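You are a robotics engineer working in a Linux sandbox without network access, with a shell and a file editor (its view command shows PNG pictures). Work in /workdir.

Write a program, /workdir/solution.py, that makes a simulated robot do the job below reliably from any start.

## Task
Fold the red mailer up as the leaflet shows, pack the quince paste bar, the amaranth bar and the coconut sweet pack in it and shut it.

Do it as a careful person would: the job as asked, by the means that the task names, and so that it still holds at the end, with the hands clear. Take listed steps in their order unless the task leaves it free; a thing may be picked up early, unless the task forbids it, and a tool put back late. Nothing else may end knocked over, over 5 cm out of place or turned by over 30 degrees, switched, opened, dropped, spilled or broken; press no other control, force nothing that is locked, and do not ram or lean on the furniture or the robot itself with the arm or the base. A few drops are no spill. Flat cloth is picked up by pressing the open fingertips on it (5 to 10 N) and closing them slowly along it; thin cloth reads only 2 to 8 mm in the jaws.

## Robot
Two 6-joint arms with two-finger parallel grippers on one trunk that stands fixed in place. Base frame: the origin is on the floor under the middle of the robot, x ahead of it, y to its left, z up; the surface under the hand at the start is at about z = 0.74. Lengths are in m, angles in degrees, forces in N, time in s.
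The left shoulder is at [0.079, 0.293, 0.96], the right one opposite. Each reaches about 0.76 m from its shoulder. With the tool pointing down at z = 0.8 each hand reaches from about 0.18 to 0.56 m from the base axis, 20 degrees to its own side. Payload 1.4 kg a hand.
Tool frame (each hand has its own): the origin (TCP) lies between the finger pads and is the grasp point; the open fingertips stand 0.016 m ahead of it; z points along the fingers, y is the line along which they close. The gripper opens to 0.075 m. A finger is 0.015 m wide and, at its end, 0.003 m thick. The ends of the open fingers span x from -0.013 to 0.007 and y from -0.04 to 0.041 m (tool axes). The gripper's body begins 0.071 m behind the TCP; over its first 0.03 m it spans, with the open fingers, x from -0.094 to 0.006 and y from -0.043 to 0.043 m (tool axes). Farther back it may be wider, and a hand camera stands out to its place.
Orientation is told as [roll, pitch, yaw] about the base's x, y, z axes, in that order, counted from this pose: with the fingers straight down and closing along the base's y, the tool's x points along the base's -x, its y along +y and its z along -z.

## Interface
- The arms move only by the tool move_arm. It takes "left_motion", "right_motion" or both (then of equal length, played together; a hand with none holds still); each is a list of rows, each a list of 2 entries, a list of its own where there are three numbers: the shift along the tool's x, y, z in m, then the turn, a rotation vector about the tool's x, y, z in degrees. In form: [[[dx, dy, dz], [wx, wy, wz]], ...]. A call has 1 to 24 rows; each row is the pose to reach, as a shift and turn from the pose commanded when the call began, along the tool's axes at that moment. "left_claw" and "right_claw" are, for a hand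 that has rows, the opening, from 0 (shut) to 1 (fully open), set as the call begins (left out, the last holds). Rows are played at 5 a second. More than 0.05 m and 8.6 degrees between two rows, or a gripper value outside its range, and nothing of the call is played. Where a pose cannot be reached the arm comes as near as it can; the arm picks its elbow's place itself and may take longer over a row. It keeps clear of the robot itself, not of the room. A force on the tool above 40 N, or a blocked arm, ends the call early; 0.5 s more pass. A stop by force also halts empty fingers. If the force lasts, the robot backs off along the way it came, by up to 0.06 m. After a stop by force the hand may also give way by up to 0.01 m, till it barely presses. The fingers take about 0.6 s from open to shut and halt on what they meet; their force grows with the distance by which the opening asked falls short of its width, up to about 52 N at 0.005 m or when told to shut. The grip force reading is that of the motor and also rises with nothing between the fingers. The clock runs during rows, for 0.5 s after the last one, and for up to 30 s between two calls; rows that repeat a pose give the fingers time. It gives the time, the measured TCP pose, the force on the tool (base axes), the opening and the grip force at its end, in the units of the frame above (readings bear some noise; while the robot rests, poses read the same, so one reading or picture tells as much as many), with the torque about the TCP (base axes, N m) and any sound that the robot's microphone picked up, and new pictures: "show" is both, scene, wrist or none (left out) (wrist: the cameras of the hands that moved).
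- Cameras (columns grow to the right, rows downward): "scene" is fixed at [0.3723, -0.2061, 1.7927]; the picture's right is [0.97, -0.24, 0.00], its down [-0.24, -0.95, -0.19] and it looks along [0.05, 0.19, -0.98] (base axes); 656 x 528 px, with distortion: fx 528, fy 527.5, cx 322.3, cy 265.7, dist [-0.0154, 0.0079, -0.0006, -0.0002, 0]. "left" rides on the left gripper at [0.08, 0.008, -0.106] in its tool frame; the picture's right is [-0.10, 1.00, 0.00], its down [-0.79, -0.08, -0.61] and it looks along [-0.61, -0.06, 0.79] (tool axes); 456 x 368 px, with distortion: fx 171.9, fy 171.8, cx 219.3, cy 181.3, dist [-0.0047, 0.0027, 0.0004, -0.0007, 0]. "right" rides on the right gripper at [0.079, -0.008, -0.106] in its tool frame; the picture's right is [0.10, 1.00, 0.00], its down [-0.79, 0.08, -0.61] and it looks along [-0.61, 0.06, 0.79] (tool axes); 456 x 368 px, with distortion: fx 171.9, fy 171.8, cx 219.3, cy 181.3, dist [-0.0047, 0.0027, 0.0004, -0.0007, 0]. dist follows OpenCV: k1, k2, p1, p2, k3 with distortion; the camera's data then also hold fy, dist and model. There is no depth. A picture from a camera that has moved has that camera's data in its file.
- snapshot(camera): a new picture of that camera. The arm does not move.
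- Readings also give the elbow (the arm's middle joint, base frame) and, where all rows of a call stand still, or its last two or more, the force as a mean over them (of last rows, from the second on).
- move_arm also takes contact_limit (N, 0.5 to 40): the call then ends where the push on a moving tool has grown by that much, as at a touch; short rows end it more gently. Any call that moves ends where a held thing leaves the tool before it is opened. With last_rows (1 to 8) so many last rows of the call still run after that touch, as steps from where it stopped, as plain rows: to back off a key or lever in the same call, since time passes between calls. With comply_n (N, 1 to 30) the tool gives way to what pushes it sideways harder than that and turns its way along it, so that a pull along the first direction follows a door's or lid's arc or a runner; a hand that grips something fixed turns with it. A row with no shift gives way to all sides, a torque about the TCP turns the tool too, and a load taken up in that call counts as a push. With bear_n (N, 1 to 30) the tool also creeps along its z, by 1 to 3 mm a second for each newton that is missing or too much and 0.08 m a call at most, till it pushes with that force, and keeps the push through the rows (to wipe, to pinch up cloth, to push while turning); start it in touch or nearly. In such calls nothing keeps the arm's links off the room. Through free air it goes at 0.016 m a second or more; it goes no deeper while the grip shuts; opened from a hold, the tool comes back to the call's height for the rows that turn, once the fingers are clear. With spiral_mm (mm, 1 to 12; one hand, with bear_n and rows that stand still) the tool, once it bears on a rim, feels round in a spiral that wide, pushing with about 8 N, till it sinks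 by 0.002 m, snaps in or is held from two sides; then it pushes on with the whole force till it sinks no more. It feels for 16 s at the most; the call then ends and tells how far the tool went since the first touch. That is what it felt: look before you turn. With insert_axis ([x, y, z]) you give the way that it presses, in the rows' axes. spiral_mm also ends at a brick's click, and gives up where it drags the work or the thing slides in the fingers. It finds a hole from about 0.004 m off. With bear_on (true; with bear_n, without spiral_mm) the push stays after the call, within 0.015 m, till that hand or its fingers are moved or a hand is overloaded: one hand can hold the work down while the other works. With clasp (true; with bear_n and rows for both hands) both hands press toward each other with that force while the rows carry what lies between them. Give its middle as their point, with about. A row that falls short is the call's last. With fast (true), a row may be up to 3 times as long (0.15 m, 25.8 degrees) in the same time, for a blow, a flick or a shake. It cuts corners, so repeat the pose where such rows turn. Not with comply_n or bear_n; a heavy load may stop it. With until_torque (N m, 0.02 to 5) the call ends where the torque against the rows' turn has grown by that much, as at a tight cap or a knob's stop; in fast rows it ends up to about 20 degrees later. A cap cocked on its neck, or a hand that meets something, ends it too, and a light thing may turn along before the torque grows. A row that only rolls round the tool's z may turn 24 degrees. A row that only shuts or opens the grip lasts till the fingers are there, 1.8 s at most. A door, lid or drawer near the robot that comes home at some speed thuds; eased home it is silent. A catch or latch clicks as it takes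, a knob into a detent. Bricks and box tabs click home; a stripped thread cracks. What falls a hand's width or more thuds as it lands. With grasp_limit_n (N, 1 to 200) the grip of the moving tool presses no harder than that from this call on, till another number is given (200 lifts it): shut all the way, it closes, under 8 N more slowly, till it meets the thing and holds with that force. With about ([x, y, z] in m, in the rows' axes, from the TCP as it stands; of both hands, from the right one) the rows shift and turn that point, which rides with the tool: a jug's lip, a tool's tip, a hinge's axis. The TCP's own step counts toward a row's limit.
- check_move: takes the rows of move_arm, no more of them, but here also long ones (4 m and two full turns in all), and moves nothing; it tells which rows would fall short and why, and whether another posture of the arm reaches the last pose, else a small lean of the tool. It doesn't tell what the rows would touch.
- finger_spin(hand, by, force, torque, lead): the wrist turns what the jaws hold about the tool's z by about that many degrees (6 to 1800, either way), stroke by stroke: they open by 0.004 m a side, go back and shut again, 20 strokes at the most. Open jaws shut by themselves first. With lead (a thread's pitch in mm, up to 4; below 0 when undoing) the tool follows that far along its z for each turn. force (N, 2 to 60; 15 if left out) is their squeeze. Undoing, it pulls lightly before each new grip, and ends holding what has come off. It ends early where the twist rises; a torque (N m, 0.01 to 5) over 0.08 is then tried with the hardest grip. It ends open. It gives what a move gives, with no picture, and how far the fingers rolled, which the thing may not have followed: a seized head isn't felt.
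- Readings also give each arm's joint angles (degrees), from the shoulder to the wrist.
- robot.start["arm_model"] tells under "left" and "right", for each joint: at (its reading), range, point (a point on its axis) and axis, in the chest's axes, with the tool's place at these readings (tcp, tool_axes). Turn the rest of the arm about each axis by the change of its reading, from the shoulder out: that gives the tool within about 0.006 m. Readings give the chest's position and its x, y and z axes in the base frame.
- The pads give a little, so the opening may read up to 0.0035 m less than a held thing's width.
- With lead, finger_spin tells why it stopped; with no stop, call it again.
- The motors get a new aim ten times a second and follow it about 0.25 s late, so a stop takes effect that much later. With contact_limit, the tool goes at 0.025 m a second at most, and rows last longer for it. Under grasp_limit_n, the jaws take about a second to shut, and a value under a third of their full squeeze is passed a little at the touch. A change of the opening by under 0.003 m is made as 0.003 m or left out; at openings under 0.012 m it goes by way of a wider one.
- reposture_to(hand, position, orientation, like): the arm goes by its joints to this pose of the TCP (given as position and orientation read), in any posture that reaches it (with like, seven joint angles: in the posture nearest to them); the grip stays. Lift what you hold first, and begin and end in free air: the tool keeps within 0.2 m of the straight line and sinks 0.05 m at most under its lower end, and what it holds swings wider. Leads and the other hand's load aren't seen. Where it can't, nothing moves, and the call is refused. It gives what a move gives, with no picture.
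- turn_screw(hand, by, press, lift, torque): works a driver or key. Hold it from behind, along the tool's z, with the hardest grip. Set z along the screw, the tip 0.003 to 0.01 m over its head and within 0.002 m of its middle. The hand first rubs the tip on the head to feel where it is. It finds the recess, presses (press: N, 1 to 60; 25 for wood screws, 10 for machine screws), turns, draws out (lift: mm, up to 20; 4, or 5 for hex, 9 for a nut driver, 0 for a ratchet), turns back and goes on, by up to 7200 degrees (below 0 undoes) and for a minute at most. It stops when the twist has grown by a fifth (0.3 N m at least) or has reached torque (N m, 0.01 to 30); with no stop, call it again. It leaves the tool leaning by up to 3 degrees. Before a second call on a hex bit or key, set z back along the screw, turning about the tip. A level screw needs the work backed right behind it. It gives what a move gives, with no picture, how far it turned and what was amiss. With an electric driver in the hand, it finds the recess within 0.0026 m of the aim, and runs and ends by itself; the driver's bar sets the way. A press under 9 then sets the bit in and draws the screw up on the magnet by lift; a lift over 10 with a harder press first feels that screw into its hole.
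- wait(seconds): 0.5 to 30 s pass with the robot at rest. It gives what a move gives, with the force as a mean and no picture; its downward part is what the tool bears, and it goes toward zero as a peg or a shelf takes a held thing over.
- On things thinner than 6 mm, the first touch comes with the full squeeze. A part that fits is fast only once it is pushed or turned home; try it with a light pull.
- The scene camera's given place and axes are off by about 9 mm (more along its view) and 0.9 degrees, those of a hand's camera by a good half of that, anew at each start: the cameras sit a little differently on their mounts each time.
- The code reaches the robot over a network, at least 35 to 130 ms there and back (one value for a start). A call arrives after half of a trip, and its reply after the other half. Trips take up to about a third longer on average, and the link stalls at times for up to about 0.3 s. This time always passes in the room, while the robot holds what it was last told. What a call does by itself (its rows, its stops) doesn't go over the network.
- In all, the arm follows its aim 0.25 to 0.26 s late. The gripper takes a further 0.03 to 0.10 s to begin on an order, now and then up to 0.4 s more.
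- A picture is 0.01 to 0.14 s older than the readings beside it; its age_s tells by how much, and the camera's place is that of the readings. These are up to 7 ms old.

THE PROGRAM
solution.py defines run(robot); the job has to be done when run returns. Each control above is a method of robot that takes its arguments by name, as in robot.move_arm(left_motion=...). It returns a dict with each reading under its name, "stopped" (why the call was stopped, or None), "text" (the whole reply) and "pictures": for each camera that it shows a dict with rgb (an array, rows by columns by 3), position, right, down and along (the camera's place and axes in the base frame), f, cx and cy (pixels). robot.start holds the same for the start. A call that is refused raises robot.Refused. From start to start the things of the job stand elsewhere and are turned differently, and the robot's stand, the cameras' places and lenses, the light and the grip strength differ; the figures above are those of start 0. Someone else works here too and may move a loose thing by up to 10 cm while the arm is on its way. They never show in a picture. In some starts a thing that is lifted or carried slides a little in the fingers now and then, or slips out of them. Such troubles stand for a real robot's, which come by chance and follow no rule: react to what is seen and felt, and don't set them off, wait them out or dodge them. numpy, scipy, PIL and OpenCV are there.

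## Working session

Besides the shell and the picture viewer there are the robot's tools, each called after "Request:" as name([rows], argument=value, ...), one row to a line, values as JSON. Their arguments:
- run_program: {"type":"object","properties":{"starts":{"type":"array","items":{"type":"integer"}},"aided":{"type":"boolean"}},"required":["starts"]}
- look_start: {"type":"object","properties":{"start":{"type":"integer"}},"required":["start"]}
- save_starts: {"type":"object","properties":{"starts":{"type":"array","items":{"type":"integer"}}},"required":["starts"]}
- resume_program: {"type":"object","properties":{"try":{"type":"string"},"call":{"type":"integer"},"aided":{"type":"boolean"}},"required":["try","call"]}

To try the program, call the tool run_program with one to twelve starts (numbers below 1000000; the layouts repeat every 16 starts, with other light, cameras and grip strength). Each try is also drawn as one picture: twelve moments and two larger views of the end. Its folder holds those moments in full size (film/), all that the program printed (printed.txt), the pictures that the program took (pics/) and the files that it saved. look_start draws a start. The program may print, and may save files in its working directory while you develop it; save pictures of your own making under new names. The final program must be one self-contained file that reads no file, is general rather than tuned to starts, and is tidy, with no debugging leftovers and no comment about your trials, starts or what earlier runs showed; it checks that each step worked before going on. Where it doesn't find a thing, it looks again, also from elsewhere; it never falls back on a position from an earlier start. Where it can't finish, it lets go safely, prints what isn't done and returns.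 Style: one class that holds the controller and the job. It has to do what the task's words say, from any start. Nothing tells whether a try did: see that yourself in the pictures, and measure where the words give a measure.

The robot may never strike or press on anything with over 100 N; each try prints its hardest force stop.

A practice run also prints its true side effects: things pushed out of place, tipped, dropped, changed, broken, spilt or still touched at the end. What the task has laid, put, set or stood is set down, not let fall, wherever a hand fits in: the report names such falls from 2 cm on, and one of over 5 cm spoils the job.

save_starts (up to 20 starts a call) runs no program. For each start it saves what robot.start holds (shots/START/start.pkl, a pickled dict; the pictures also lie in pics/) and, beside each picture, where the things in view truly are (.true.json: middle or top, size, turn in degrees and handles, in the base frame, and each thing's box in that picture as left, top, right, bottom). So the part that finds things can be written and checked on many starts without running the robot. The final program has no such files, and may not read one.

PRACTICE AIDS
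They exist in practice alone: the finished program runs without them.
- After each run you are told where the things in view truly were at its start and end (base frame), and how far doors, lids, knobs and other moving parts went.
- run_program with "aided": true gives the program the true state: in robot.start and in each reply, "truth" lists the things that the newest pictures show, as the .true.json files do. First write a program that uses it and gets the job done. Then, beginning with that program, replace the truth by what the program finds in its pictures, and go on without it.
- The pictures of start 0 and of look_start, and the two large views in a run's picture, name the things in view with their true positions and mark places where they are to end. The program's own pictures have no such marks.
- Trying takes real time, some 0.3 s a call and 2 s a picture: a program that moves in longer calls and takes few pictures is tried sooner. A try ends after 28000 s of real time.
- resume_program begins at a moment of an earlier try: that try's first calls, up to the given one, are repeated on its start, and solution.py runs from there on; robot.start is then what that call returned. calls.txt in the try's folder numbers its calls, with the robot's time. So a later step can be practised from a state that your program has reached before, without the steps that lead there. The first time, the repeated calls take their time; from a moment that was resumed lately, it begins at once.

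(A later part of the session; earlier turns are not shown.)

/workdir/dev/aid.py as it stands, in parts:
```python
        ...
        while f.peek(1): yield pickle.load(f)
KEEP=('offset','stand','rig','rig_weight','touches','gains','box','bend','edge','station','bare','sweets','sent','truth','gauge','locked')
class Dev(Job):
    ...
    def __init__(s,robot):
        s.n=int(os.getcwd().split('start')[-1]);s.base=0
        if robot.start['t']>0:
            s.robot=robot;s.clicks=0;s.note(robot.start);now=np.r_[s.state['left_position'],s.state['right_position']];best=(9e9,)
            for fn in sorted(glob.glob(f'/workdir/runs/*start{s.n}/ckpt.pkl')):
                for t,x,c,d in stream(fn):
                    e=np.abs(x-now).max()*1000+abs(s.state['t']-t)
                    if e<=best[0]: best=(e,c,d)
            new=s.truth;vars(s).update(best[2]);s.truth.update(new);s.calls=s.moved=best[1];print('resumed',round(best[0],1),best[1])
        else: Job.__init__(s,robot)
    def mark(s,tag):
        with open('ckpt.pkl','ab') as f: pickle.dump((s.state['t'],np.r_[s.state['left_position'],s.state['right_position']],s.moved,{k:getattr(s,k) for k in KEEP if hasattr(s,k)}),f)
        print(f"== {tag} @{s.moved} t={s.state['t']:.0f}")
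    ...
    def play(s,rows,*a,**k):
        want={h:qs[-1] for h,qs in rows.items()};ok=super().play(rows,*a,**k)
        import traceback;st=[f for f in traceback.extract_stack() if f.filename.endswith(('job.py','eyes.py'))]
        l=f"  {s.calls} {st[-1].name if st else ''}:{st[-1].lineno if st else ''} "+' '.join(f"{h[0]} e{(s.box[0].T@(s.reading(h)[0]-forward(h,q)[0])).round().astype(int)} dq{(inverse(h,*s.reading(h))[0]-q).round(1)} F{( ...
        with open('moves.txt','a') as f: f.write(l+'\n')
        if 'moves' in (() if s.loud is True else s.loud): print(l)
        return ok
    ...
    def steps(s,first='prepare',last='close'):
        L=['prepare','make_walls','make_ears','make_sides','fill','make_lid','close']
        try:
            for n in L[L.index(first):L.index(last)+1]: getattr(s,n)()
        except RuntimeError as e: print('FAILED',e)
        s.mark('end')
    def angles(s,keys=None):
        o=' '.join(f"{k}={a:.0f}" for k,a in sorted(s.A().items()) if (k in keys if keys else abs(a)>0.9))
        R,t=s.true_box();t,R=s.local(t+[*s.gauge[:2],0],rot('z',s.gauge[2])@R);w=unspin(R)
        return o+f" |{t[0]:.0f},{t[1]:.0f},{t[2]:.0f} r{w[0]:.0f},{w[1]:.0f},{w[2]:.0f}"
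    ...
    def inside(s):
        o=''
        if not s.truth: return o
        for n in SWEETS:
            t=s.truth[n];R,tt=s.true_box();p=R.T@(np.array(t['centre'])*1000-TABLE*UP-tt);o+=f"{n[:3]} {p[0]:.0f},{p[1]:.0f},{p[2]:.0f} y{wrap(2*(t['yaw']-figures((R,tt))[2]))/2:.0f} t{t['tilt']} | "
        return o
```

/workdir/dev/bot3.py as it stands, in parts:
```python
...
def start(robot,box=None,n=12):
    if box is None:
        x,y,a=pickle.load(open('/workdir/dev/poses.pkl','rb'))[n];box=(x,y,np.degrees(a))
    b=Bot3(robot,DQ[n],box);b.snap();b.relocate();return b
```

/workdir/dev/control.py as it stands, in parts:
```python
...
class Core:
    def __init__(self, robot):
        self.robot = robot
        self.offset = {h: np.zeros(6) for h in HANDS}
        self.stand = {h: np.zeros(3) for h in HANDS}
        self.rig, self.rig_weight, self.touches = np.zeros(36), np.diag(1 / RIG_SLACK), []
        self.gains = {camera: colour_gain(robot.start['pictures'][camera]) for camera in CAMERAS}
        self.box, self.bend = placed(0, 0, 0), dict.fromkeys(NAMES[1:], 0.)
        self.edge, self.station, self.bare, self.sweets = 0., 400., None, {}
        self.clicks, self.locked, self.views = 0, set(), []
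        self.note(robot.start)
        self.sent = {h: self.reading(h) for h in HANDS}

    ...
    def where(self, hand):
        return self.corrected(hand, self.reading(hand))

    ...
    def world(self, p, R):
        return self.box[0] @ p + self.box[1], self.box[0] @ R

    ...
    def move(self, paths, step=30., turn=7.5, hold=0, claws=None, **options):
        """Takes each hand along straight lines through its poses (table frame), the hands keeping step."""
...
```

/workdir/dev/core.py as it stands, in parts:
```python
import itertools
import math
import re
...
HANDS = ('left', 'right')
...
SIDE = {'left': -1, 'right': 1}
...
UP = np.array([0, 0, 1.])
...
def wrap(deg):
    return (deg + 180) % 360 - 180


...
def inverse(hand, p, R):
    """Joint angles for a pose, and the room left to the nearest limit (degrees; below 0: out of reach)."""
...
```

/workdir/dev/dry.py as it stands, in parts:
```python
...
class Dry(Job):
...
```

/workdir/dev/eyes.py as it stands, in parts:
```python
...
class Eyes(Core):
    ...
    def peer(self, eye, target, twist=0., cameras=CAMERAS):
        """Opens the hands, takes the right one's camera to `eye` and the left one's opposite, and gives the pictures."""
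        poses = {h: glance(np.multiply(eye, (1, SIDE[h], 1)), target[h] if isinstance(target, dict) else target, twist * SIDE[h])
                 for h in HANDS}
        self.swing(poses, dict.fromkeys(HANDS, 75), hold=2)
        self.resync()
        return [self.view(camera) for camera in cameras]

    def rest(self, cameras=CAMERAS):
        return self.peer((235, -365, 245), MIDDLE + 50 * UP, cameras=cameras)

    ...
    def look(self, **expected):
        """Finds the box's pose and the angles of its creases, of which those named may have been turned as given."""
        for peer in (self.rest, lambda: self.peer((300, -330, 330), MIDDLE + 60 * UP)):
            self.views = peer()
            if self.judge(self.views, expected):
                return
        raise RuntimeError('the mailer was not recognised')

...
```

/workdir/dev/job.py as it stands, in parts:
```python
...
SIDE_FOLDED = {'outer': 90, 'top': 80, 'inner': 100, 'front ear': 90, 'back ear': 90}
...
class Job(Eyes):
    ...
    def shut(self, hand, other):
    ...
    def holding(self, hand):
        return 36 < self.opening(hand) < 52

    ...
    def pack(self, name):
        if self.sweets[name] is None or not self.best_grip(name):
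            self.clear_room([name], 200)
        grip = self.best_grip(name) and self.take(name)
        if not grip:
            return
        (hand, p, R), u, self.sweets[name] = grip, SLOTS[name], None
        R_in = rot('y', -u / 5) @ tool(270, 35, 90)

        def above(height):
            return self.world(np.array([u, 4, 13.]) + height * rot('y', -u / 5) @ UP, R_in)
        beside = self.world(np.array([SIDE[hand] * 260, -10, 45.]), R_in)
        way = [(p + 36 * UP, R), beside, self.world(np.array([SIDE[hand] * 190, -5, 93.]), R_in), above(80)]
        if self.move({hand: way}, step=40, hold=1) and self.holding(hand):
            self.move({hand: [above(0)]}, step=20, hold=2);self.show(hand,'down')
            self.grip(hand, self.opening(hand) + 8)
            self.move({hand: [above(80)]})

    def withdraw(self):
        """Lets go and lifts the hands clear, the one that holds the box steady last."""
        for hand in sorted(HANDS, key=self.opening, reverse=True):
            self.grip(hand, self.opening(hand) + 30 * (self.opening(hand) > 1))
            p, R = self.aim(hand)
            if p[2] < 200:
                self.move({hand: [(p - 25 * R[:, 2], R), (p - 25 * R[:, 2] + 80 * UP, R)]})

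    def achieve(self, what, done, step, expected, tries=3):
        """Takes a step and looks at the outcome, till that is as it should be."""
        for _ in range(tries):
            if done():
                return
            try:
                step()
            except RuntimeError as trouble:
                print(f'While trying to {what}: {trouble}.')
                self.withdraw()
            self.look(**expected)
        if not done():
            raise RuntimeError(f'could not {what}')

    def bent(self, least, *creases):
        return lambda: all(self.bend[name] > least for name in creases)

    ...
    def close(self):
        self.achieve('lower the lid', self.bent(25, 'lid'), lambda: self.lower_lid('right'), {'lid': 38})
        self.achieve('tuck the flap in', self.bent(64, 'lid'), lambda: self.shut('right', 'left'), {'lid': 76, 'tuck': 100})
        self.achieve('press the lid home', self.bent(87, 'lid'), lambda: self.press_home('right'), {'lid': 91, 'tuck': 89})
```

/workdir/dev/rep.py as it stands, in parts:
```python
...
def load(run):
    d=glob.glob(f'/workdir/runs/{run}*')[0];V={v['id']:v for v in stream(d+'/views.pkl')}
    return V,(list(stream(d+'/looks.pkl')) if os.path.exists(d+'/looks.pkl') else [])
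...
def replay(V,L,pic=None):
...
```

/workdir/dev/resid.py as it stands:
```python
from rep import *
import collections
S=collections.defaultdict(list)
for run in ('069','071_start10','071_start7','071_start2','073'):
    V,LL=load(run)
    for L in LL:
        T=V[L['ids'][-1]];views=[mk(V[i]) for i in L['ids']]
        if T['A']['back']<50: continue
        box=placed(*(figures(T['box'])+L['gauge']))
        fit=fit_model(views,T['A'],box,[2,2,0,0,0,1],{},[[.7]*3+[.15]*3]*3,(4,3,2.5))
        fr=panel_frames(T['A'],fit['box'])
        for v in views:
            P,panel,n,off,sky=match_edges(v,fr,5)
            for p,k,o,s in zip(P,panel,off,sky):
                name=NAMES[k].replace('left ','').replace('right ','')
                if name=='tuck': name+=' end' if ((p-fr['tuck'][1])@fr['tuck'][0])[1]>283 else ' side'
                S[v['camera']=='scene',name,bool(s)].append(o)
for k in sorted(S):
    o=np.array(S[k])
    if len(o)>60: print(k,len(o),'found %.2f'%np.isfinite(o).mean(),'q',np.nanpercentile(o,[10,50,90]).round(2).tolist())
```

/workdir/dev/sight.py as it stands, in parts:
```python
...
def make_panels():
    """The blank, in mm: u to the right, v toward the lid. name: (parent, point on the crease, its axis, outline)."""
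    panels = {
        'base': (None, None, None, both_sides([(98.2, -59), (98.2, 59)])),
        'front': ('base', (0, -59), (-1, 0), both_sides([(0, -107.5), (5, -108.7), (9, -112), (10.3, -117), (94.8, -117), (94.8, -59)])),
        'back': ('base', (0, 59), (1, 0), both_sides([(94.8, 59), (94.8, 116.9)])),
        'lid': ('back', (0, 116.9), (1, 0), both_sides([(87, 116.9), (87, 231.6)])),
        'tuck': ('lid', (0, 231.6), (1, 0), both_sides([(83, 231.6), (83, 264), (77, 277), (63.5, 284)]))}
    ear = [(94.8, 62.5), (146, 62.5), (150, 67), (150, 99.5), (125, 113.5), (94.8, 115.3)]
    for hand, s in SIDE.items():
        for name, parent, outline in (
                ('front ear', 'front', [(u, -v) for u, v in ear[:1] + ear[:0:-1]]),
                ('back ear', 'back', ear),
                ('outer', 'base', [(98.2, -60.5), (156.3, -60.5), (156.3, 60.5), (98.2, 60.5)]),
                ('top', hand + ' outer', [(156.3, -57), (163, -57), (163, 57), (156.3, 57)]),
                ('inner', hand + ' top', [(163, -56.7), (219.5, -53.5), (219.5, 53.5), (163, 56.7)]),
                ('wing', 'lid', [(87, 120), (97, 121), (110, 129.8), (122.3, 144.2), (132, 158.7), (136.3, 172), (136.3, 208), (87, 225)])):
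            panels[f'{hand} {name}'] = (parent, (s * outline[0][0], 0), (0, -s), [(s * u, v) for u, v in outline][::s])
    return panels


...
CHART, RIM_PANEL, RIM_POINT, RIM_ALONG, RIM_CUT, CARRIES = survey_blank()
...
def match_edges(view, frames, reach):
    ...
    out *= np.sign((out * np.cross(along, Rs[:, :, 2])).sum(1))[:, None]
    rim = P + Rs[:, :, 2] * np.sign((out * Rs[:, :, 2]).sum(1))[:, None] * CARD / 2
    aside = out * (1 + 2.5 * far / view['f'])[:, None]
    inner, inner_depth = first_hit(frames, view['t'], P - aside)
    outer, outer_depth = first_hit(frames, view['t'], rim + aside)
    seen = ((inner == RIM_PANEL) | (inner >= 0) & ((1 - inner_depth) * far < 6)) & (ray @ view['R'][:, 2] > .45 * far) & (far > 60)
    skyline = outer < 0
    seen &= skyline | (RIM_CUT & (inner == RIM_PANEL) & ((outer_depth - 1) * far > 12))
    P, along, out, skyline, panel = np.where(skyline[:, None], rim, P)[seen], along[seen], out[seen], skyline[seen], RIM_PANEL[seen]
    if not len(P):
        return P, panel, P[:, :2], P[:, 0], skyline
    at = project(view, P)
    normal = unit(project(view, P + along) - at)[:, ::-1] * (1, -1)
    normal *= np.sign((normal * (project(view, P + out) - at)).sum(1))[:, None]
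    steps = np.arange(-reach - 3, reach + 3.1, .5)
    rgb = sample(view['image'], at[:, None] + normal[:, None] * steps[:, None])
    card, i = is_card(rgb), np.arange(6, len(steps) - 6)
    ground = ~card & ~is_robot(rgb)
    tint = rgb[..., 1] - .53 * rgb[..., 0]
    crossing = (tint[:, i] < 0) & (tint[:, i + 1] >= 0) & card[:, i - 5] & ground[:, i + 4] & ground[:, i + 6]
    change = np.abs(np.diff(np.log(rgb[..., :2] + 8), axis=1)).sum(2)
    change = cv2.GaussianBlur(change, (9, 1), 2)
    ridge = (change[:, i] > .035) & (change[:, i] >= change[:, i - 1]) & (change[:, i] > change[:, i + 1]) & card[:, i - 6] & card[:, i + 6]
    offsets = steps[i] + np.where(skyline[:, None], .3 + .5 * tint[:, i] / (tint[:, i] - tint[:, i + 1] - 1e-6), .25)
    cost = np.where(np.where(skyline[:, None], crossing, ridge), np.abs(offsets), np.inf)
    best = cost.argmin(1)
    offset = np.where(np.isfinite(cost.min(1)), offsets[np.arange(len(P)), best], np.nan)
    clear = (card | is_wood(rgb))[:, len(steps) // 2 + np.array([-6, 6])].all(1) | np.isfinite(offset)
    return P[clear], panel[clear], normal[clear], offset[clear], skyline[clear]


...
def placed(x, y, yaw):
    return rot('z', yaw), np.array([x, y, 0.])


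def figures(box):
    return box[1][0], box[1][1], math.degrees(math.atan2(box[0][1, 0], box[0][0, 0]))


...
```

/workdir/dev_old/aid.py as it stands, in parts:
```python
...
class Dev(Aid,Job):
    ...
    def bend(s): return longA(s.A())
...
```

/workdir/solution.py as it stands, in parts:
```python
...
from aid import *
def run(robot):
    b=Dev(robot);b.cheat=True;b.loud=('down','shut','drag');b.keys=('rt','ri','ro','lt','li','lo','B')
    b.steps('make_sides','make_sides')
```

```bash
cd /workdir/dev; cp sight.py /tmp/sight0.py; python - <<'E'
s=open('sight.py').read()
a="    P, along, out, skyline, panel = np.where(skyline[:, None], rim, P)[seen]"
assert a in s
s=s.replace(a,"    P, along, out, skyline, panel = np.where((skyline & ~RIM_CUT)[:, None], rim, P)[seen]")
old=s[s.index("    offsets = steps[i] + np.where(skyline"):s.index("    cost = np.where(np.where(skyline")]
new='''    window = tint[:, i[:, None] + np.arange(-5, 7)]
    share = np.clip((window[..., -1:] - window) / (window[..., -1:] - window[..., :1] + 1e-6), 0, 1)
    offsets = steps[i] + np.where(skyline[:, None], share.sum(2) / 2 - 2.75, .25)
'''
s=s.replace(old,new)
open('sight.py','w').write(s)
E
python resid.py | grep True\)
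cat > stat.py <<'E'
from rep import *
import collections
S=collections.defaultdict(list);D=[]
for run in sys.argv[1].split(','):
    V,LL=load(run);prev=None
    for L in LL:
        if run=='069' and L['ids'][0] in (281,306): continue
        o,b,fit,T=replay(V,L);d=np.array(figures(b.box))-figures(T['box'])-L['gauge'];d[2]=wrap(d[2]);D.append(d)
        for k,a in T['A'].items():
            if abs(a)>3 and k not in b.locked:
                st='flat' if T['A']['back']<50 else 'open' if T['A']['lid']<20 else 'low' if T['A']['lid']<60 else 'shut'
                S[st,k.replace('left ','').replace('right ','')].append(b.bend[k]-a)
for k in sorted(S): o=np.array(S[k]);print(*k,len(o),np.percentile(o,[0,10,50,90,100]).round(0).astype(int).tolist(),end=' | ')
D=np.array(D);print('\nbox',D.mean(0),D.std(0),np.abs(D).max(0))
E
mv stat.py lookstat.py; python lookstat.py 069,071_start10,071_start7,071_start2,073; cp sight.py /tmp/sight1.py; cp /tmp/sight0.py sight.py;  python lookstat.py 069,071_start10,071_start7,071_start2,073; cp /tmp/sight1.py sight.py
```

```text
(False, 'back', True) 376 found 1.00 q [-0.35, 0.01, 0.79]
(False, 'back ear', True) 1203 found 1.00 q [-0.52, 0.25, 1.42]
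(False, 'base', True) 476 found 0.97 q [-4.26, -0.28, 0.23]
(False, 'front', True) 3399 found 0.99 q [-0.57, -0.17, 0.27]
(False, 'front ear', True) 1297 found 0.98 q [-0.77, 1.02, 2.85]
(False, 'inner', True) 3106 found 0.99 q [-0.21, 0.2, 0.76]
(False, 'lid', True) 1055 found 0.99 q [-0.68, 0.31, 2.33]
(False, 'outer', True) 4081 found 0.99 q [-0.35, 0.03, 0.72]
(False, 'top', True) 1061 found 1.00 q [-0.74, -0.54, -0.36]
(False, 'tuck end', True) 1728 found 1.00 q [-0.99, -0.53, -0.29]
(False, 'tuck side', True) 1563 found 1.00 q [-0.66, -0.16, 0.31]
(False, 'wing', True) 4247 found 0.96 q [-0.47, -0.04, 0.51]
(True, 'back', True) 350 found 0.93 q [-0.62, 0.06, 2.61]
(True, 'back ear', True) 530 found 0.97 q [-0.72, 1.95, 3.53]
(True, 'base', True) 648 found 0.99 q [-3.88, 0.46, 1.38]
(True, 'front', True) 1766 found 0.98 q [-1.87, -0.66, 0.17]
(True, 'front ear', True) 843 found 0.99 q [-2.29, -0.07, 3.44]
(True, 'inner', True) 2017 found 1.00 q [-0.5, 0.03, 3.46]
(True, 'lid', True) 596 found 0.97 q [-0.64, 0.62, 2.59]
(True, 'outer', True) 1480 found 0.99 q [-0.53, -0.1, 0.41]
(True, 'top', True) 1034 found 1.00 q [-0.01, 0.55, 3.32]
(True, 'tuck end', True) 987 found 0.96 q [-1.87, -0.81, -0.26]
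(True, 'tuck side', True) 806 found 0.94 q [-1.39, -0.28, 0.66]
(True, 'wing', True) 1945 found 0.98 q [-0.72, 0.0, 0.56]
flat front 11 [-1, -1, 0, 0, 0] | flat tuck 9 [-1, -1, 0, 1, 1] | low lid 2 [3, 3, 3, 4, 4] | low tuck 2 [-3, -3, -3, -3, -3] | low wing 4 [0, 0, 1, 3, 4] | open back 21 [0, 1, 2, 2, 3] | open back ear 46 [-9, -2, 0, 2, 4] | open front 21 [-7, -1, 2, 3, 4] | open front ear 23 [-4, -2, -1, 3, 5] | open inner 1 [-59, -59, -59, -59, -59] | open lid 48 [-5, -3, -1, 1, 2] | open outer 1 [-51, -51, -51, -51, -51] | open top 1 [-50, -50, -50, -50, -50] | open tuck 48 [0, 0, 2, 6, 8] | open wing 10 [0, 0, 1, 3, 3] | shut lid 3 [-4, -2, 6, 6, 7] | shut tuck 3 [-15, -15, -12, 8, 13] | shut wing 6 [-1, -1, 0, 2, 4] | 
box [0.3 0.3 0. ] [0.9 0.5 0.1] [3.3 1.5 0.5]
flat front 11 [-1, -1, 0, 0, 0] | flat tuck 9 [-1, -1, -1, 0, 1] | low lid 2 [3, 3, 3, 3, 3] | low tuck 2 [-3, -3, -2, -1, -1] | low wing 4 [-1, -1, 0, 3, 4] | open back 21 [0, 1, 1, 2, 3] | open back ear 46 [-9, -3, -1, 2, 2] | open front 21 [-5, -1, 3, 4, 5] | open front ear 23 [-4, -2, -1, 2, 5] | open inner 1 [-59, -59, -59, -59, -59] | open lid 48 [-6, -3, -1, 0, 1] | open outer 1 [-51, -51, -51, -51, -51] | open top 1 [-50, -50, -50, -50, -50] | open tuck 48 [0, 2, 3, 8, 15] | open wing 10 [-2, 0, 3, 5, 5] | shut lid 3 [-5, -3, 3, 4, 5] | shut tuck 3 [-15, -14, -10, 9, 13] | shut wing 6 [-1, -1, 0, 2, 4] | 
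box [-0.3  0.2  0. ] [0.8 0.7 0.2] [1.9 1.8 0.4]
```

```bash
cd /workdir; python - <<'E'
def sub(fn,pairs):
    s=open(fn).read()
    for a,b in pairs:
        assert s.count(a)==1,(fn,a,s.count(a));s=s.replace(a,b)
    open(fn,'w').write(s)
sub('dev/sight.py',[("(77, 277), (63.5, 284)","(77, 276.5), (63.5, 283)")])
sub('dev/eyes.py',[('''            self.views = peer()
''','''            self.views = self.peer((330, -290, 110), self.box[1] + 60 * UP, cameras=HANDS) if expected.get('lid', 0) > 60 else []
            self.views += peer()
''')])
sub('dev/control.py',[("        self.robot = robot\n","        self.robot, self.troubles = robot, (RuntimeError, robot.Refused)\n")])
sub('dev/aid.py',[("s.robot=robot;s.clicks=0;","s.robot=robot;s.troubles=(RuntimeError,robot.Refused);s.clicks=0;"),("'gauge','locked')","'gauge','locked','packed')")])
sub('dev/job.py',[("            except RuntimeError as trouble:","            except self.troubles as trouble:"),
("self.bent(87, 'lid')","self.bent(86, 'lid')")])
open('dev/job.py','a').write('''
    def work(self):
        stages = {'lay the things out': self.prepare, 'raise the walls': self.make_walls, 'fold the ears in': self.make_ears,
                  'lock the sides': self.make_sides, 'pack the sweets': self.fill, 'fold the wings and the tuck flap': self.make_lid,
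                  'shut the lid': self.close}
        for name in list(stages):
            try:
                stages[name]()
            except self.troubles as trouble:
                print(f'Stopped: {trouble}. Not done: {"; ".join(stages)}.')
                with contextlib.suppress(*self.troubles):
                    self.withdraw()
                    self.rest(())
                return
            del stages[name]
        print('The mailer is folded, packed and shut.')
''')
sub('dev/core.py',[("import itertools\n","import contextlib\nimport itertools\n")])
E
cat > dev/build.py <<'E'
"""makes the one-file, one-class program from the dev modules"""
import re,sys,ast
def src(n): return open(f'/workdir/dev/{n}.py').read()
def clean(s):
    out=[]
    for l in s.split('\n'):
        if re.match(r'\s*(self\.(show|compare)\(|self\.fit=best)',l) or re.match(r'from (core|sight|control|eyes) import',l): continue
        l=re.sub(r';(self\.(show|compare|dbg|fits)|print\().*$','',l)
        out.append(l)
    return '\n'.join(out)
head,body=[],[]
for n in ('core','sight','control','eyes','job'):
    s=clean(src(n));m=re.search(r'^class \w+(\(\w+\))?:\n',s,re.M)
    head.append(s[:m.start()] if m else s)
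    if m: body.append(s[m.end():].rstrip('\n'))
text='\n\n\n'.join(h.strip('\n') for h in head if h.strip())
imports=re.findall(r'^(?:import|from) .*$',text,re.M);text=re.sub(r'^(?:import|from) .*\n','',text,flags=re.M)
std=[i for i in imports if i.split()[1] in('contextlib','itertools','math','re')]
text=('"""Folds a mailer from its flat blank, packs three sweets in it and shuts it.\n\nLengths are in mm and angles in degrees. Heights count from the table top. A hand\'s pose is the place of its\nfingertips\' middle and the tool\'s axes.\n"""\n'
 +'\n'.join(std)+'\n\n'+'\n'.join(sorted((i for i in imports if i not in std),key=lambda i:(i[0]=='f',i)))+'\n\n'+text.strip('\n')
 +'\n\n\nclass MailerPacker:\n    """Steers both arms, keeps track of the mailer and the sweets, and does the job."""\n\n'+'\n\n'.join(body)+'\n\n\ndef run(robot):\n    MailerPacker(robot).work()\n')
text=re.sub(r'\n{4,}','\n\n\n',text)
ast.parse(text)
for k,l in enumerate(text.split('\n'),1):
    if ';' in re.sub(r'""".*|\'.*\'|".*"','',l) and not l.strip().endswith('"""') or len(l)>150: print('check',k,l[:170])
open(sys.argv[1] if len(sys.argv)>1 else '/workdir/solution.py','w').write(text);print(text.count('\n'),'lines')
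E
python dev/build.py /tmp/sol.py; cd dev; python lookstat.py 069,071_start10,071_start7,071_start2,073;  python dry.py 400 0 -90 make_sides fill make_lid close; python - <<'E'
from dry import *
b=Dry(placed(400,0,-90));b.bend.update(back=89,front=89,lid=75,tuck=100,**{f'{h} {k}':a for h in HANDS for k,a in dict(SIDE_FOLDED,wing=90).items()})
for x in (388,420):
  b.box=placed(x,0,-90)
  b.peer((330,-290,110),b.box[1]+60*UP,cameras=());print([ (inverse(h,*b.sent[h]),b.sent[h][0]) for h in HANDS][1]);b.rest(())
E
```

```text
1291 lines
flat front 11 [-1, -1, 0, 0, 0] | flat tuck 9 [-1, 0, 0, 1, 1] | low lid 2 [3, 3, 3, 4, 4] | low tuck 2 [-2, -2, -2, -2, -2] | low wing 4 [0, 0, 1, 3, 4] | open back 21 [0, 0, 2, 2, 2] | open back ear 46 [-9, -2, 0, 3, 4] | open front 21 [-7, 0, 2, 3, 4] | open front ear 23 [-4, -2, 0, 3, 5] | open inner 1 [-59, -59, -59, -59, -59] | open lid 48 [-4, -3, 0, 1, 2] | open outer 1 [-51, -51, -51, -51, -51] | open top 1 [-50, -50, -50, -50, -50] | open tuck 48 [-1, 0, 1, 5, 7] | open wing 10 [0, 0, 1, 3, 3] | shut lid 3 [-4, -2, 6, 6, 6] | shut tuck 3 [-16, -15, -12, 8, 13] | shut wing 6 [-1, -1, 0, 2, 4] | 
box [0.2 0.2 0. ] [0.9 0.5 0.1] [3.1 1.3 0.5]
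lock the right side
lock the left side
pack the quince paste bar
    swing peer 19 l-L:15(fin+1) l-T:1(fin+1)
[0 0 0] 
pack the amaranth bar
[0 0 0] 
pack the coconut sweet pack
    swing peer 19 r-T:8(fin-1)
[0 0 0] 
fold the right wing
fold the left wing
fold the tuck flap
lower the lid
tuck the flap in
    swing shut 309 l-room:3([  7  63  46  85  53 -81])
    move shut 311 l-room:-1([ 25  76  29  76  50 -59])
    move shut 318 l-room:-0([ 20  74  30  81  51 -66])
press the lid home
112 623
((array([  2.5,   6.7, 139.3,   7.5,  28.9, -60.3]), np.float64(26.866070278811982)), array([ 358.4, -148.2,  129.4]))
((array([  2.4,   5.8, 142.1,  -3.2,  31.7, -50.2]), np.float64(29.656154806984375)), array([ 372.8, -152. ,  130.1]))
```

```bash
cd /workdir; python - <<'E'
def sub(fn,pairs):
    s=open(fn).read()
    for a,b in pairs:
        assert s.count(a)==1,(fn,a,s.count(a));s=s.replace(a,b)
    open(fn,'w').write(s)
sub('dev/eyes.py',[("(330, -290, 110)","(330, -305, 110)")])
sub('dev/job.py',[('''        way = [(p + 36 * UP, R), beside, self.world(np.array([SIDE[hand] * 190, -5, 93.]), R_in), above(80)]
        if self.move({hand: way}, step=40, hold=1) and self.holding(hand):
''','''        outside = self.world(np.array([SIDE[hand] * 190, -5, 93.]), R_in)
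        if self.move({hand: [(p + 36 * UP, R), beside, outside, above(80)]}, step=40, hold=1) and self.holding(hand):
'''),("            self.move({hand: [above(80)]})\n","            self.move({hand: [above(80), outside]}, step=40)\n")])
open('dev/aid.py','a').write('''
def quiet(robot,first=None,last='close',**k):
    import contextlib,collections,traceback,sys
    with open('log.txt','w',buffering=1) as f,contextlib.redirect_stdout(f):
        try:
            b=Dev(robot);vars(b).update(k)
            if first: b.steps(first,last)
            else: b.work();b.mark('end')
        except Exception: traceback.print_exc(file=f)
    L=open('log.txt').read().split('\\n');C=collections.Counter(l[3:].split(' @')[0] for l in L if l.startswith('=='))
    print('retries',{k:n for k,n in C.items() if n>1})
    for l in L:
        if l.startswith(('While','Stopped','FAILED','The mailer','Traceback','   >#')) and 'click' not in l or 'Error' in l: print(l[:125])
    if b.truth: print(b.angles(('L','T','lw','rw','li','ri')),b.inside())
''')
E
cat > solution.py <<'E'
import sys
sys.path.insert(0,'/workdir/dev')
from aid import *
def run(robot): quiet(robot)
E
```

```text
(no output)
```

Request:
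run_program(starts=[4,5,6,8], aided=true)

```text
start 4: the program ran to its end; ended at 418 s after 298 calls; force stops 0; side effects: none; picture: runs/074_start4/film.png
truly, at the start (base frame, m): red mailer middle [0.508, 0.201, 0.741], turned -162.0 degrees; quince paste bar middle [0.399, 0.447, 0.75], turned 147.0 degrees; red mailer inside top [0.509, 0.197, 0.743], turned -162.0 degrees; amaranth bar middle [0.631, 0.394, 0.749], turned -125.0 degrees; coconut sweet pack middle [0.408, -0.181, 0.749], turned 136.0 degrees; red mailer right front ear middle [0.366, 0.246, 0.741], turned to -0.0 degrees (shut 90.0, open 0.0); red mailer right inner wall middle [0.326, 0.141, 0.741], turned to 0.0 degrees (shut 90.0, open 0.0); red mailer right back ear middle [0.42, 0.081, 0.741], turned to 0.0 degrees (shut 90.0, open 0.0); red mailer right wall top middle [0.356, 0.151, 0.741], turned to 0.0 degrees (shut 90.0, open 0.0); red mailer right lid wing middle [0.46, 0.0, 0.741], turned to 0.0 degrees (shut 90.0, open 0.0); red mailer right outer wall middle [0.387, 0.161, 0.741], turned to -0.0 degrees (shut 90.0, open 0.0); red mailer front wall middle [0.481, 0.284, 0.741], turned to 0.0 degrees (shut 90.0, open 0.0); red mailer back wall middle [0.536, 0.117, 0.741], turned to -0.0 degrees (shut 90.0, open 0.0); red mailer lid middle [0.562, 0.035, 0.741], turned to -0.0 degrees (shut 90.0, open 0.0); red mailer tuck flap middle [0.588, -0.044, 0.741], turned to -0.0 degrees (shut 90.0, open 0.0); red mailer left front ear middle [0.596, 0.321, 0.741], turned to -0.0 degrees (shut 90.0, open 0.0)
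truly, at the end (base frame, m): red mailer middle [0.393, 0.008, 0.741], turned -91.0 degrees; quince paste bar middle [0.394, -0.042, 0.753], turned 87.0 degrees; red mailer inside top [0.397, 0.008, 0.743], turned -91.0 degrees; amaranth bar middle [0.409, 0.06, 0.752], turned -91.0 degrees; coconut sweet pack middle [0.404, -0.378, 0.749], turned 88.0 degrees; red mailer left wall top middle [0.394, 0.103, 0.8], turned to 80.8 degrees (shut 90.0, open 0.0); red mailer left lid wing middle [0.468, 0.115, 0.857], turned to 0.5 degrees (shut 90.0, open 0.0); red mailer right lid wing middle [0.465, -0.102, 0.857], turned to 0.4 degrees (shut 90.0, open 0.0); red mailer right wall top middle [0.391, -0.088, 0.8], turned to 81.2 degrees (shut 90.0, open 0.0); red mailer left outer wall middle [0.394, 0.106, 0.771], turned to 89.6 degrees (shut 90.0, open 0.0); red mailer left inner wall middle [0.394, 0.099, 0.772], turned to 98.4 degrees (shut 90.0, open 0.0); red mailer right outer wall middle [0.391, -0.091, 0.771], turned to 89.6 degrees (shut 90.0, open 0.0); red mailer right inner wall middle [0.391, -0.084, 0.772], turned to 98.0 degrees (shut 90.0, open 0.0); red mailer tuck flap middle [0.465, 0.006, 0.932], turned to 49.4 degrees (shut 90.0, open 0.0); red mailer front wall middle [0.334, 0.008, 0.77], turned to 89.3 degrees (shut 90.0, open 0.0); red mailer lid middle [0.466, 0.006, 0.855], turned to -12.8 degrees (shut 90.0, open 0.0)
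truly, parts that move: red mailer right front ear turns from 90 (shut) to 0 (open) degrees: -0 at the start, -14.2 to 139 on the way, 89.5 at the end; red mailer right inner wall turns from 90 (shut) to 0 (open) degrees: 0 at the start, -0.1 to 109.8 on the way, 98 at the end; red mailer right back ear turns from 90 (shut) to 0 (open) degrees: 0 at the start, -78.9 to 129.9 on the way, 89.5 at the end; red mailer right wall top turns from 90 (shut) to 0 (open) degrees: 0 at the start, -0.1 to 98.6 on the way, 81.2 at the end; red mailer right lid wing turns from 90 (shut) to 0 (open) degrees: 0 at the start, 0 to 0.5 on the way, 0.4 at the end; red mailer right outer wall turns from 90 (shut) to 0 (open) degrees: -0 at the start, -0.5 to 90.5 on the way, 89.6 at the end; red mailer front wall turns from 90 (shut) to 0 (open) degrees: 0 at the start, 0 to 141.6 on the way, 89.3 at the end; red mailer back wall turns from 90 (shut) to 0 (open) degrees: -0 at the start, -0.1 to 162.1 on the way, 89.1 at the end
retries {}
   ># 92 the left wrist leant on something, up to 9 N
   ># 93 the left wrist leant on something, up to 7 N
   ># 129 the left forearm leant on something, up to 8 N
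   ># 171 stopped in row 2 (right hand): the held thing left the tool; the commanded pose is now the measured one
Stopped: could not pack the coconut sweet pack. Not done: pack the sweets; fold the wings and the tuck flap; shut the lid.
L=-13 T=49 li=98 lw=0 ri=98 rw=0 |1,-1,0 r0,0,-0 qui 50,2,13 y-2 t0 | ama -53,15,12 y-0 t0 | coc 385,17,9 y-1 t0 |

start 5: the program ran to its end; ended at 303 s after 202 calls; force stops 0; side effects: none; picture: runs/074_start5/film.png
truly, at the start (base frame, m): red mailer middle [0.453, 0.074, 0.741], turned 69.0 degrees; quince paste bar middle [0.362, 0.413, 0.75], turned 158.0 degrees; red mailer inside top [0.45, 0.075, 0.743], turned 69.0 degrees; amaranth bar middle [0.476, 0.407, 0.749], turned 61.0 degrees; coconut sweet pack middle [0.346, -0.312, 0.749], turned -16.0 degrees; red mailer left back ear middle [0.33, -0.009, 0.741], turned to 0.0 degrees (shut 90.0, open 0.0); red mailer right lid wing middle [0.327, 0.237, 0.741], turned to 0.0 degrees (shut 90.0, open 0.0); red mailer left inner wall middle [0.386, -0.106, 0.741], turned to 0.0 degrees (shut 90.0, open 0.0); red mailer left wall top middle [0.397, -0.076, 0.741], turned to 0.0 degrees (shut 90.0, open 0.0); red mailer left outer wall middle [0.408, -0.046, 0.741], turned to -0.0 degrees (shut 90.0, open 0.0); red mailer left lid wing middle [0.251, 0.034, 0.741], turned to 0.0 degrees (shut 90.0, open 0.0); red mailer right back ear middle [0.415, 0.217, 0.741], turned to 0.0 degrees (shut 90.0, open 0.0); red mailer tuck flap middle [0.212, 0.164, 0.741], turned to -0.0 degrees (shut 90.0, open 0.0); red mailer lid middle [0.29, 0.135, 0.741], turned to -0.0 degrees (shut 90.0, open 0.0); red mailer left front ear middle [0.492, -0.07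, 0.741], turned to -0.0 degrees (shut 90.0, open 0.0); red mailer back wall middle [0.371, 0.105, 0.741], turned to -0.0 degrees (shut 90.0, open 0.0)
truly, at the end (base frame, m): red mailer middle [0.375, -0.037, 0.741], turned -5.0 degrees; quince paste bar middle [0.362, 0.413, 0.75], turned 158.0 degrees; red mailer inside top [0.376, -0.033, 0.743], turned -5.0 degrees; amaranth bar middle [0.476, 0.407, 0.749], turned 61.0 degrees; coconut sweet pack middle [0.413, -0.375, 0.749], turned -89.0 degrees; red mailer tuck flap middle [0.383, 0.047, 0.897], turned to -43.6 degrees (shut 90.0, open 0.0); red mailer left lid wing middle [0.276, 0.065, 0.821], turned to -1.4 degrees (shut 90.0, open 0.0); red mailer lid middle [0.383, 0.056, 0.82], turned to 84.4 degrees (shut 90.0, open 0.0); red mailer left front ear middle [0.248, -0.111, 0.75], turned to 0.2 degrees (shut 90.0, open 0.0); red mailer front wall middle [0.368, -0.123, 0.751], turned to 18.6 degrees (shut 90.0, open 0.0); red mailer left back ear middle [0.262, 0.058, 0.753], turned to 0.4 degrees (shut 90.0, open 0.0); red mailer back wall middle [0.383, 0.049, 0.754], turned to 24.9 degrees (shut 90.0, open 0.0); red mailer right lid wing middle [0.491, 0.046, 0.821], turned to -1.4 degrees (shut 90.0, open 0.0); red mailer right front ear middle [0.489, -0.132, 0.751], turned to 0.4 degrees (shut 90.0, open 0.0); red mailer left outer wall middle [0.248, -0.026, 0.742], turned to 0.3 degrees (shut 90.0, open 0.0); red mailer left wall top middle [0.216, -0.023, 0.742], turned to 0.1 degrees (shut 90.0, open 0.0)
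truly, parts that move: red mailer left back ear turns from 90 (shut) to 0 (open) degrees: 0 at the start, 0 to 0.5 on the way, 0.4 at the end; red mailer right lid wing turns from 90 (shut) to 0 (open) degrees: 0 at the start, -6.1 to 0.4 on the way, -1.4 at the end; red mailer left inner wall turns from 90 (shut) to 0 (open) degrees: 0 at the start, 0 to 0.3 on the way, 0.2 at the end; red mailer left wall top turns from 90 (shut) to 0 (open) degrees: 0 at the start, 0 to 0.5 on the way, 0.1 at the end; red mailer left outer wall turns from 90 (shut) to 0 (open) degrees: -0 at the start, -0 to 0.3 on the way, 0.3 at the end; red mailer left lid wing turns from 90 (shut) to 0 (open) degrees: 0 at the start, -6.1 to 0.5 on the way, -1.4 at the end; red mailer right back ear turns from 90 (shut) to 0 (open) degrees: 0 at the start, 0 to 0.4 on the way, 0.3 at the end; red mailer tuck flap turns from 90 (shut) to 0 (open) degrees: -0 at the start, -77.2 to 49.4 on the way, -43.6 at the end
retries {}
Stopped: could not raise the back wall. Not done: raise the walls; fold the ears in; lock the sides; pack the sweets; fold th
L=84 T=-44 li=0 lw=-1 ri=0 rw=-1 |1,0,0 r-0,0,0 qui -53,447,10 y-17 t0 | ama 61,451,9 y66 t0 | coc 68,-334,9 y-84 t0 |

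start 6: the program ran to its end; ended at 528 s after 356 calls; force stops 0; side effects: none; picture: runs/074_start6/film.png
truly, at the start (base frame, m): red mailer middle [0.502, -0.119, 0.741], turned 38.0 degrees; quince paste bar middle [0.54, 0.263, 0.75], turned -155.0 degrees; red mailer inside top [0.5, -0.116, 0.743], turned 38.0 degrees; amaranth bar middle [0.428, 0.212, 0.749], turned -106.0 degrees; coconut sweet pack middle [0.398, -0.41, 0.749], turned -45.0 degrees; red mailer left back ear middle [0.353, -0.125, 0.741], turned to 0.0 degrees (shut 90.0, open 0.0); red mailer left outer wall middle [0.402, -0.198, 0.741], turned to -0.0 degrees (shut 90.0, open 0.0); red mailer left wall top middle [0.376, -0.217, 0.741], turned to 0.0 degrees (shut 90.0, open 0.0); red mailer tuck flap middle [0.344, 0.084, 0.741], turned to -0.0 degrees (shut 90.0, open 0.0); red mailer left inner wall middle [0.351, -0.237, 0.741], turned to 0.0 degrees (shut 90.0, open 0.0); red mailer left lid wing middle [0.309, -0.047, 0.741], turned to 0.0 degrees (shut 90.0, open 0.0); red mailer lid middle [0.395, 0.018, 0.741], turned to -0.0 degrees (shut 90.0, open 0.0); red mailer left front ear middle [0.46, -0.262, 0.741], turned to -0.0 degrees (shut 90.0, open 0.0); red mailer back wall middle [0.448, -0.05, 0.741], turned to -0.0 degrees (shut 90.0, open 0.0); red mailer front wall middle [0.556, -0.188, 0.741], turned to 0.0 degrees (shut 90.0, open 0.0); red mailer right lid wing middle [0.48, 0.086, 0.741], turned to 0.0 degrees (shut 90.0, open 0.0)
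truly, at the end (base frame, m): red mailer left wall top middle [0.379, 0.095, 0.8], turned to 81.6 degrees (shut 90.0, open 0.0); red mailer right wall top middle [0.382, -0.096, 0.8], turned to 79.6 degrees (shut 90.0, open 0.0); red mailer left outer wall middle [0.378, 0.098, 0.771], turned to 89.6 degrees (shut 90.0, open 0.0); red mailer left lid wing middle [0.379, 0.086, 0.776], turned to 90.5 degrees (shut 90.0, open 0.0); red mailer left inner wall middle [0.379, 0.091, 0.772], turned to 97.6 degrees (shut 90.0, open 0.0); red mailer right outer wall middle [0.382, -0.099, 0.771], turned to 89.6 degrees (shut 90.0, open 0.0); red mailer right inner wall middle [0.382, -0.092, 0.772], turned to 99.5 degrees (shut 90.0, open 0.0); red mailer lid middle [0.381, 0.0, 0.797], turned to 91.4 degrees (shut 90.0, open 0.0); red mailer front wall middle [0.321, -0.002, 0.77], turned to 89.4 degrees (shut 90.0, open 0.0); red mailer tuck flap middle [0.324, -0.001, 0.769], turned to 88.2 degrees (shut 90.0, open 0.0); red mailer back wall middle [0.439, 0.001, 0.771], turned to 90.9 degrees (shut 90.0, open 0.0)
truly, parts that move: red mailer left back ear turns from 90 (shut) to 0 (open) degrees: 0 at the start, -78.8 to 135.8 on the way, 89.5 at the end; red mailer left outer wall turns from 90 (shut) to 0 (open) degrees: -0 at the start, -0 to 90.4 on the way, 89.6 at the end; red mailer left wall top turns from 90 (shut) to 0 (open) degrees: 0 at the start, 0 to 99.5 on the way, 81.6 at the end; red mailer tuck flap turns from 90 (shut) to 0 (open) degrees: -0 at the start, -0 to 108.3 on the way, 88.2 at the end; red mailer left inner wall turns from 90 (shut) to 0 (open) degrees: 0 at the start, 0 to 110.5 on the way, 97.6 at the end; red mailer left lid wing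 turns from 90 (shut) to 0 (open) degrees: 0 at the start, 0 to 172 on the way, 90.5 at the end; red mailer lid turns from 90 (shut) to 0 (open) degrees: -0 at the start, -29.9 to 91.4 on the way, 91.4 at the end; red mailer left front ear turns from 90 (shut) to 0 (open) degrees: -0 at the start, -12.4 to 134.4 on the way, 89.5 at the end
retries {'set the box straight': 2}
   ># 114 the right wrist leant on something, up to 5 N
   ># 336 stopped in row 3 (right hand): the held thing left the tool; the commanded pose is now the measured one
The mailer is folded, packed and shut.
L=91 T=88 li=98 lw=90 ri=100 rw=90 |0,0,-0 r-0,-0,-0 qui 48,3,13 y-0 t0 | ama -58,3,12 y2 t0 | coc -2,5,12 y2 t0 |

start 8: the program ran to its end; ended at 598 s after 396 calls; force stops 0; side effects: none; picture: runs/074_start8/film.png
truly, at the start (base frame, m): red mailer middle [0.425, -0.064, 0.741], turned 65.0 degrees; quince paste bar middle [0.378, 0.181, 0.75], turned -160.0 degrees; red mailer inside top [0.421, -0.063, 0.743], turned 65.0 degrees; amaranth bar middle [0.422, 0.346, 0.749], turned 33.0 degrees; coconut sweet pack middle [0.334, -0.391, 0.749], turned -149.0 degrees; red mailer left back ear middle [0.295, -0.137, 0.741], turned to 0.0 degrees (shut 90.0, open 0.0); red mailer left outer wall middle [0.37, -0.18, 0.741], turned to -0.0 degrees (shut 90.0, open 0.0); red mailer left wall top middle [0.356, -0.209, 0.741], turned to 0.0 degrees (shut 90.0, open 0.0); red mailer left inner wall middle [0.343, -0.238, 0.741], turned to 0.0 degrees (shut 90.0, open 0.0); red mailer left lid wing middle [0.22, -0.087, 0.741], turned to 0.0 degrees (shut 90.0, open 0.0); red mailer right lid wing middle [0.312, 0.109, 0.741], turned to 0.0 degrees (shut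 90.0, open 0.0); red mailer lid middle [0.267, 0.01, 0.741], turned to -0.0 degrees (shut 90.0, open 0.0); red mailer tuck flap middle [0.192, 0.045, 0.741], turned to -0.0 degrees (shut 90.0, open 0.0); red mailer back wall middle [0.345, -0.027, 0.741], turned to -0.0 degrees (shut 90.0, open 0.0); red mailer left front ear middle [0.451, -0.211, 0.741], turned to -0.0 degrees (shut 90.0, open 0.0); red mailer right back ear middle [0.398, 0.082, 0.741], turned to 0.0 degrees (shut 90.0, open 0.0)
truly, at the end (base frame, m): red mailer middle [0.398, -0.007, 0.741], turned -93.0 degrees; quince paste bar middle [0.397, -0.055, 0.753], turned -93.0 degrees; red mailer inside top [0.402, -0.007, 0.743], turned -93.0 degrees; amaranth bar middle [0.403, 0.051, 0.752], turned 85.0 degrees; coconut sweet pack middle [0.399, -0.001, 0.752], turned -92.0 degrees; red mailer right lid wing middle [0.398, -0.093, 0.83], turned to 91.0 degrees (shut 90.0, open 0.0); red mailer left lid wing middle [0.405, 0.08, 0.83], turned to 90.3 degrees (shut 90.0, open 0.0); red mailer right wall top middle [0.394, -0.102, 0.8], turned to 79.3 degrees (shut 90.0, open 0.0); red mailer left wall top middle [0.402, 0.088, 0.8], turned to 82.4 degrees (shut 90.0, open 0.0); red mailer tuck flap middle [0.356, -0.005, 0.889], turned to 42.3 degrees (shut 90.0, open 0.0); red mailer right outer wall middle [0.393, -0.105, 0.771], turned to 89.6 degrees (shut 90.0, open 0.0); red mailer right inner wall middle [0.394, -0.098, 0.772], turned to 99.8 degrees (shut 90.0, open 0.0); red mailer left outer wall middle [0.402, 0.092, 0.771], turned to 89.6 degrees (shut 90.0, open 0.0); red mailer left inner wall middle [0.402, 0.085, 0.772], turned to 96.8 degrees (shut 90.0, open 0.0); red mailer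 lid middle [0.418, -0.008, 0.843], turned to 39.9 degrees (shut 90.0, open 0.0); red mailer front wall middle [0.339, -0.004, 0.77], turned to 89.5 degrees (shut 90.0, open 0.0)
truly, parts that move: red mailer left back ear turns from 90 (shut) to 0 (open) degrees: 0 at the start, -78.8 to 134 on the way, 89.5 at the end; red mailer left outer wall turns from 90 (shut) to 0 (open) degrees: -0 at the start, -0 to 90.4 on the way, 89.6 at the end; red mailer left wall top turns from 90 (shut) to 0 (open) degrees: 0 at the start, 0 to 99.7 on the way, 82.4 at the end; red mailer left inner wall turns from 90 (shut) to 0 (open) degrees: 0 at the start, 0 to 110.8 on the way, 96.8 at the end; red mailer left lid wing turns from 90 (shut) to 0 (open) degrees: 0 at the start, 0 to 172 on the way, 90.3 at the end; red mailer right lid wing turns from 90 (shut) to 0 (open) degrees: 0 at the start, 0 to 172 on the way, 91 at the end; red mailer lid turns from 90 (shut) to 0 (open) degrees: -0 at the start, -30.9 to 72.5 on the way, 39.9 at the end; red mailer tuck flap turns from 90 (shut) to 0 (open) degrees: -0 at the start, -0 to 81.8 on the way, 42.3 at the end
retries {}
   ># 105 the right wrist leant on something, up to 10 N
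   ># 106 the right wrist leant on something, up to 8 N
   ># 141 the left forearm leant on something, up to 8 N
   ># 142 the left forearm leant on something, up to 4 N
   ># 253 stopped in row 6 (left hand): the held thing left the tool; the commanded pose is now the measured one
   ># 349 right hand out of reach, approached as far as the arm can: row 2 (row 2: the arm would meet the other arm; short by
   ># 350 right hand out of reach, approached as far as the arm can: row 1 (row 1: the arm would meet the other arm; short by
While trying to tuck the flap in: the right hand was stopped on its way.
   ># 352 right hand out of reach, approached as far as the arm can: row 3 (row 3: the arm would meet the other arm; short by
   ># 365 right hand out of reach, approached as far as the arm can: row 2 (row 2: the arm would meet the other arm; short by
   ># 366 right hand out of reach, approached as far as the arm can: row 1 (row 1: the arm would meet the other arm; short by
While trying to tuck the flap in: the right hand was stopped on its way.
   ># 368 right hand out of reach, approached as far as the arm can: row 3 (row 3: the arm would meet the other arm; short by
   ># 380 left hand out of reach, approached as far as the arm can: row 9 (row 9: the arm would meet the other arm; short by 
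   ># 381 right hand out of reach, approached as far as the arm can: row 1 (row 1: the arm would meet the other arm; short by
   ># 382 right hand out of reach, approached as far as the arm can: row 1 (row 1: the arm would meet the other arm; short by
While trying to tuck the flap in: the right hand was stopped on its way.
   ># 384 right hand out of reach, approached as far as the arm can: row 3 (row 3: the arm would meet the other arm; short by
Stopped: could not tuck the flap in. Not done: shut the lid.
L=40 T=42 li=97 lw=90 ri=100 rw=91 |0,1,-0 r-0,-0,-0 qui 48,1,13 y-0 t0 | ama -58,3,12 y-2 t0 | coc -6,1,12 y1 t0 |
```

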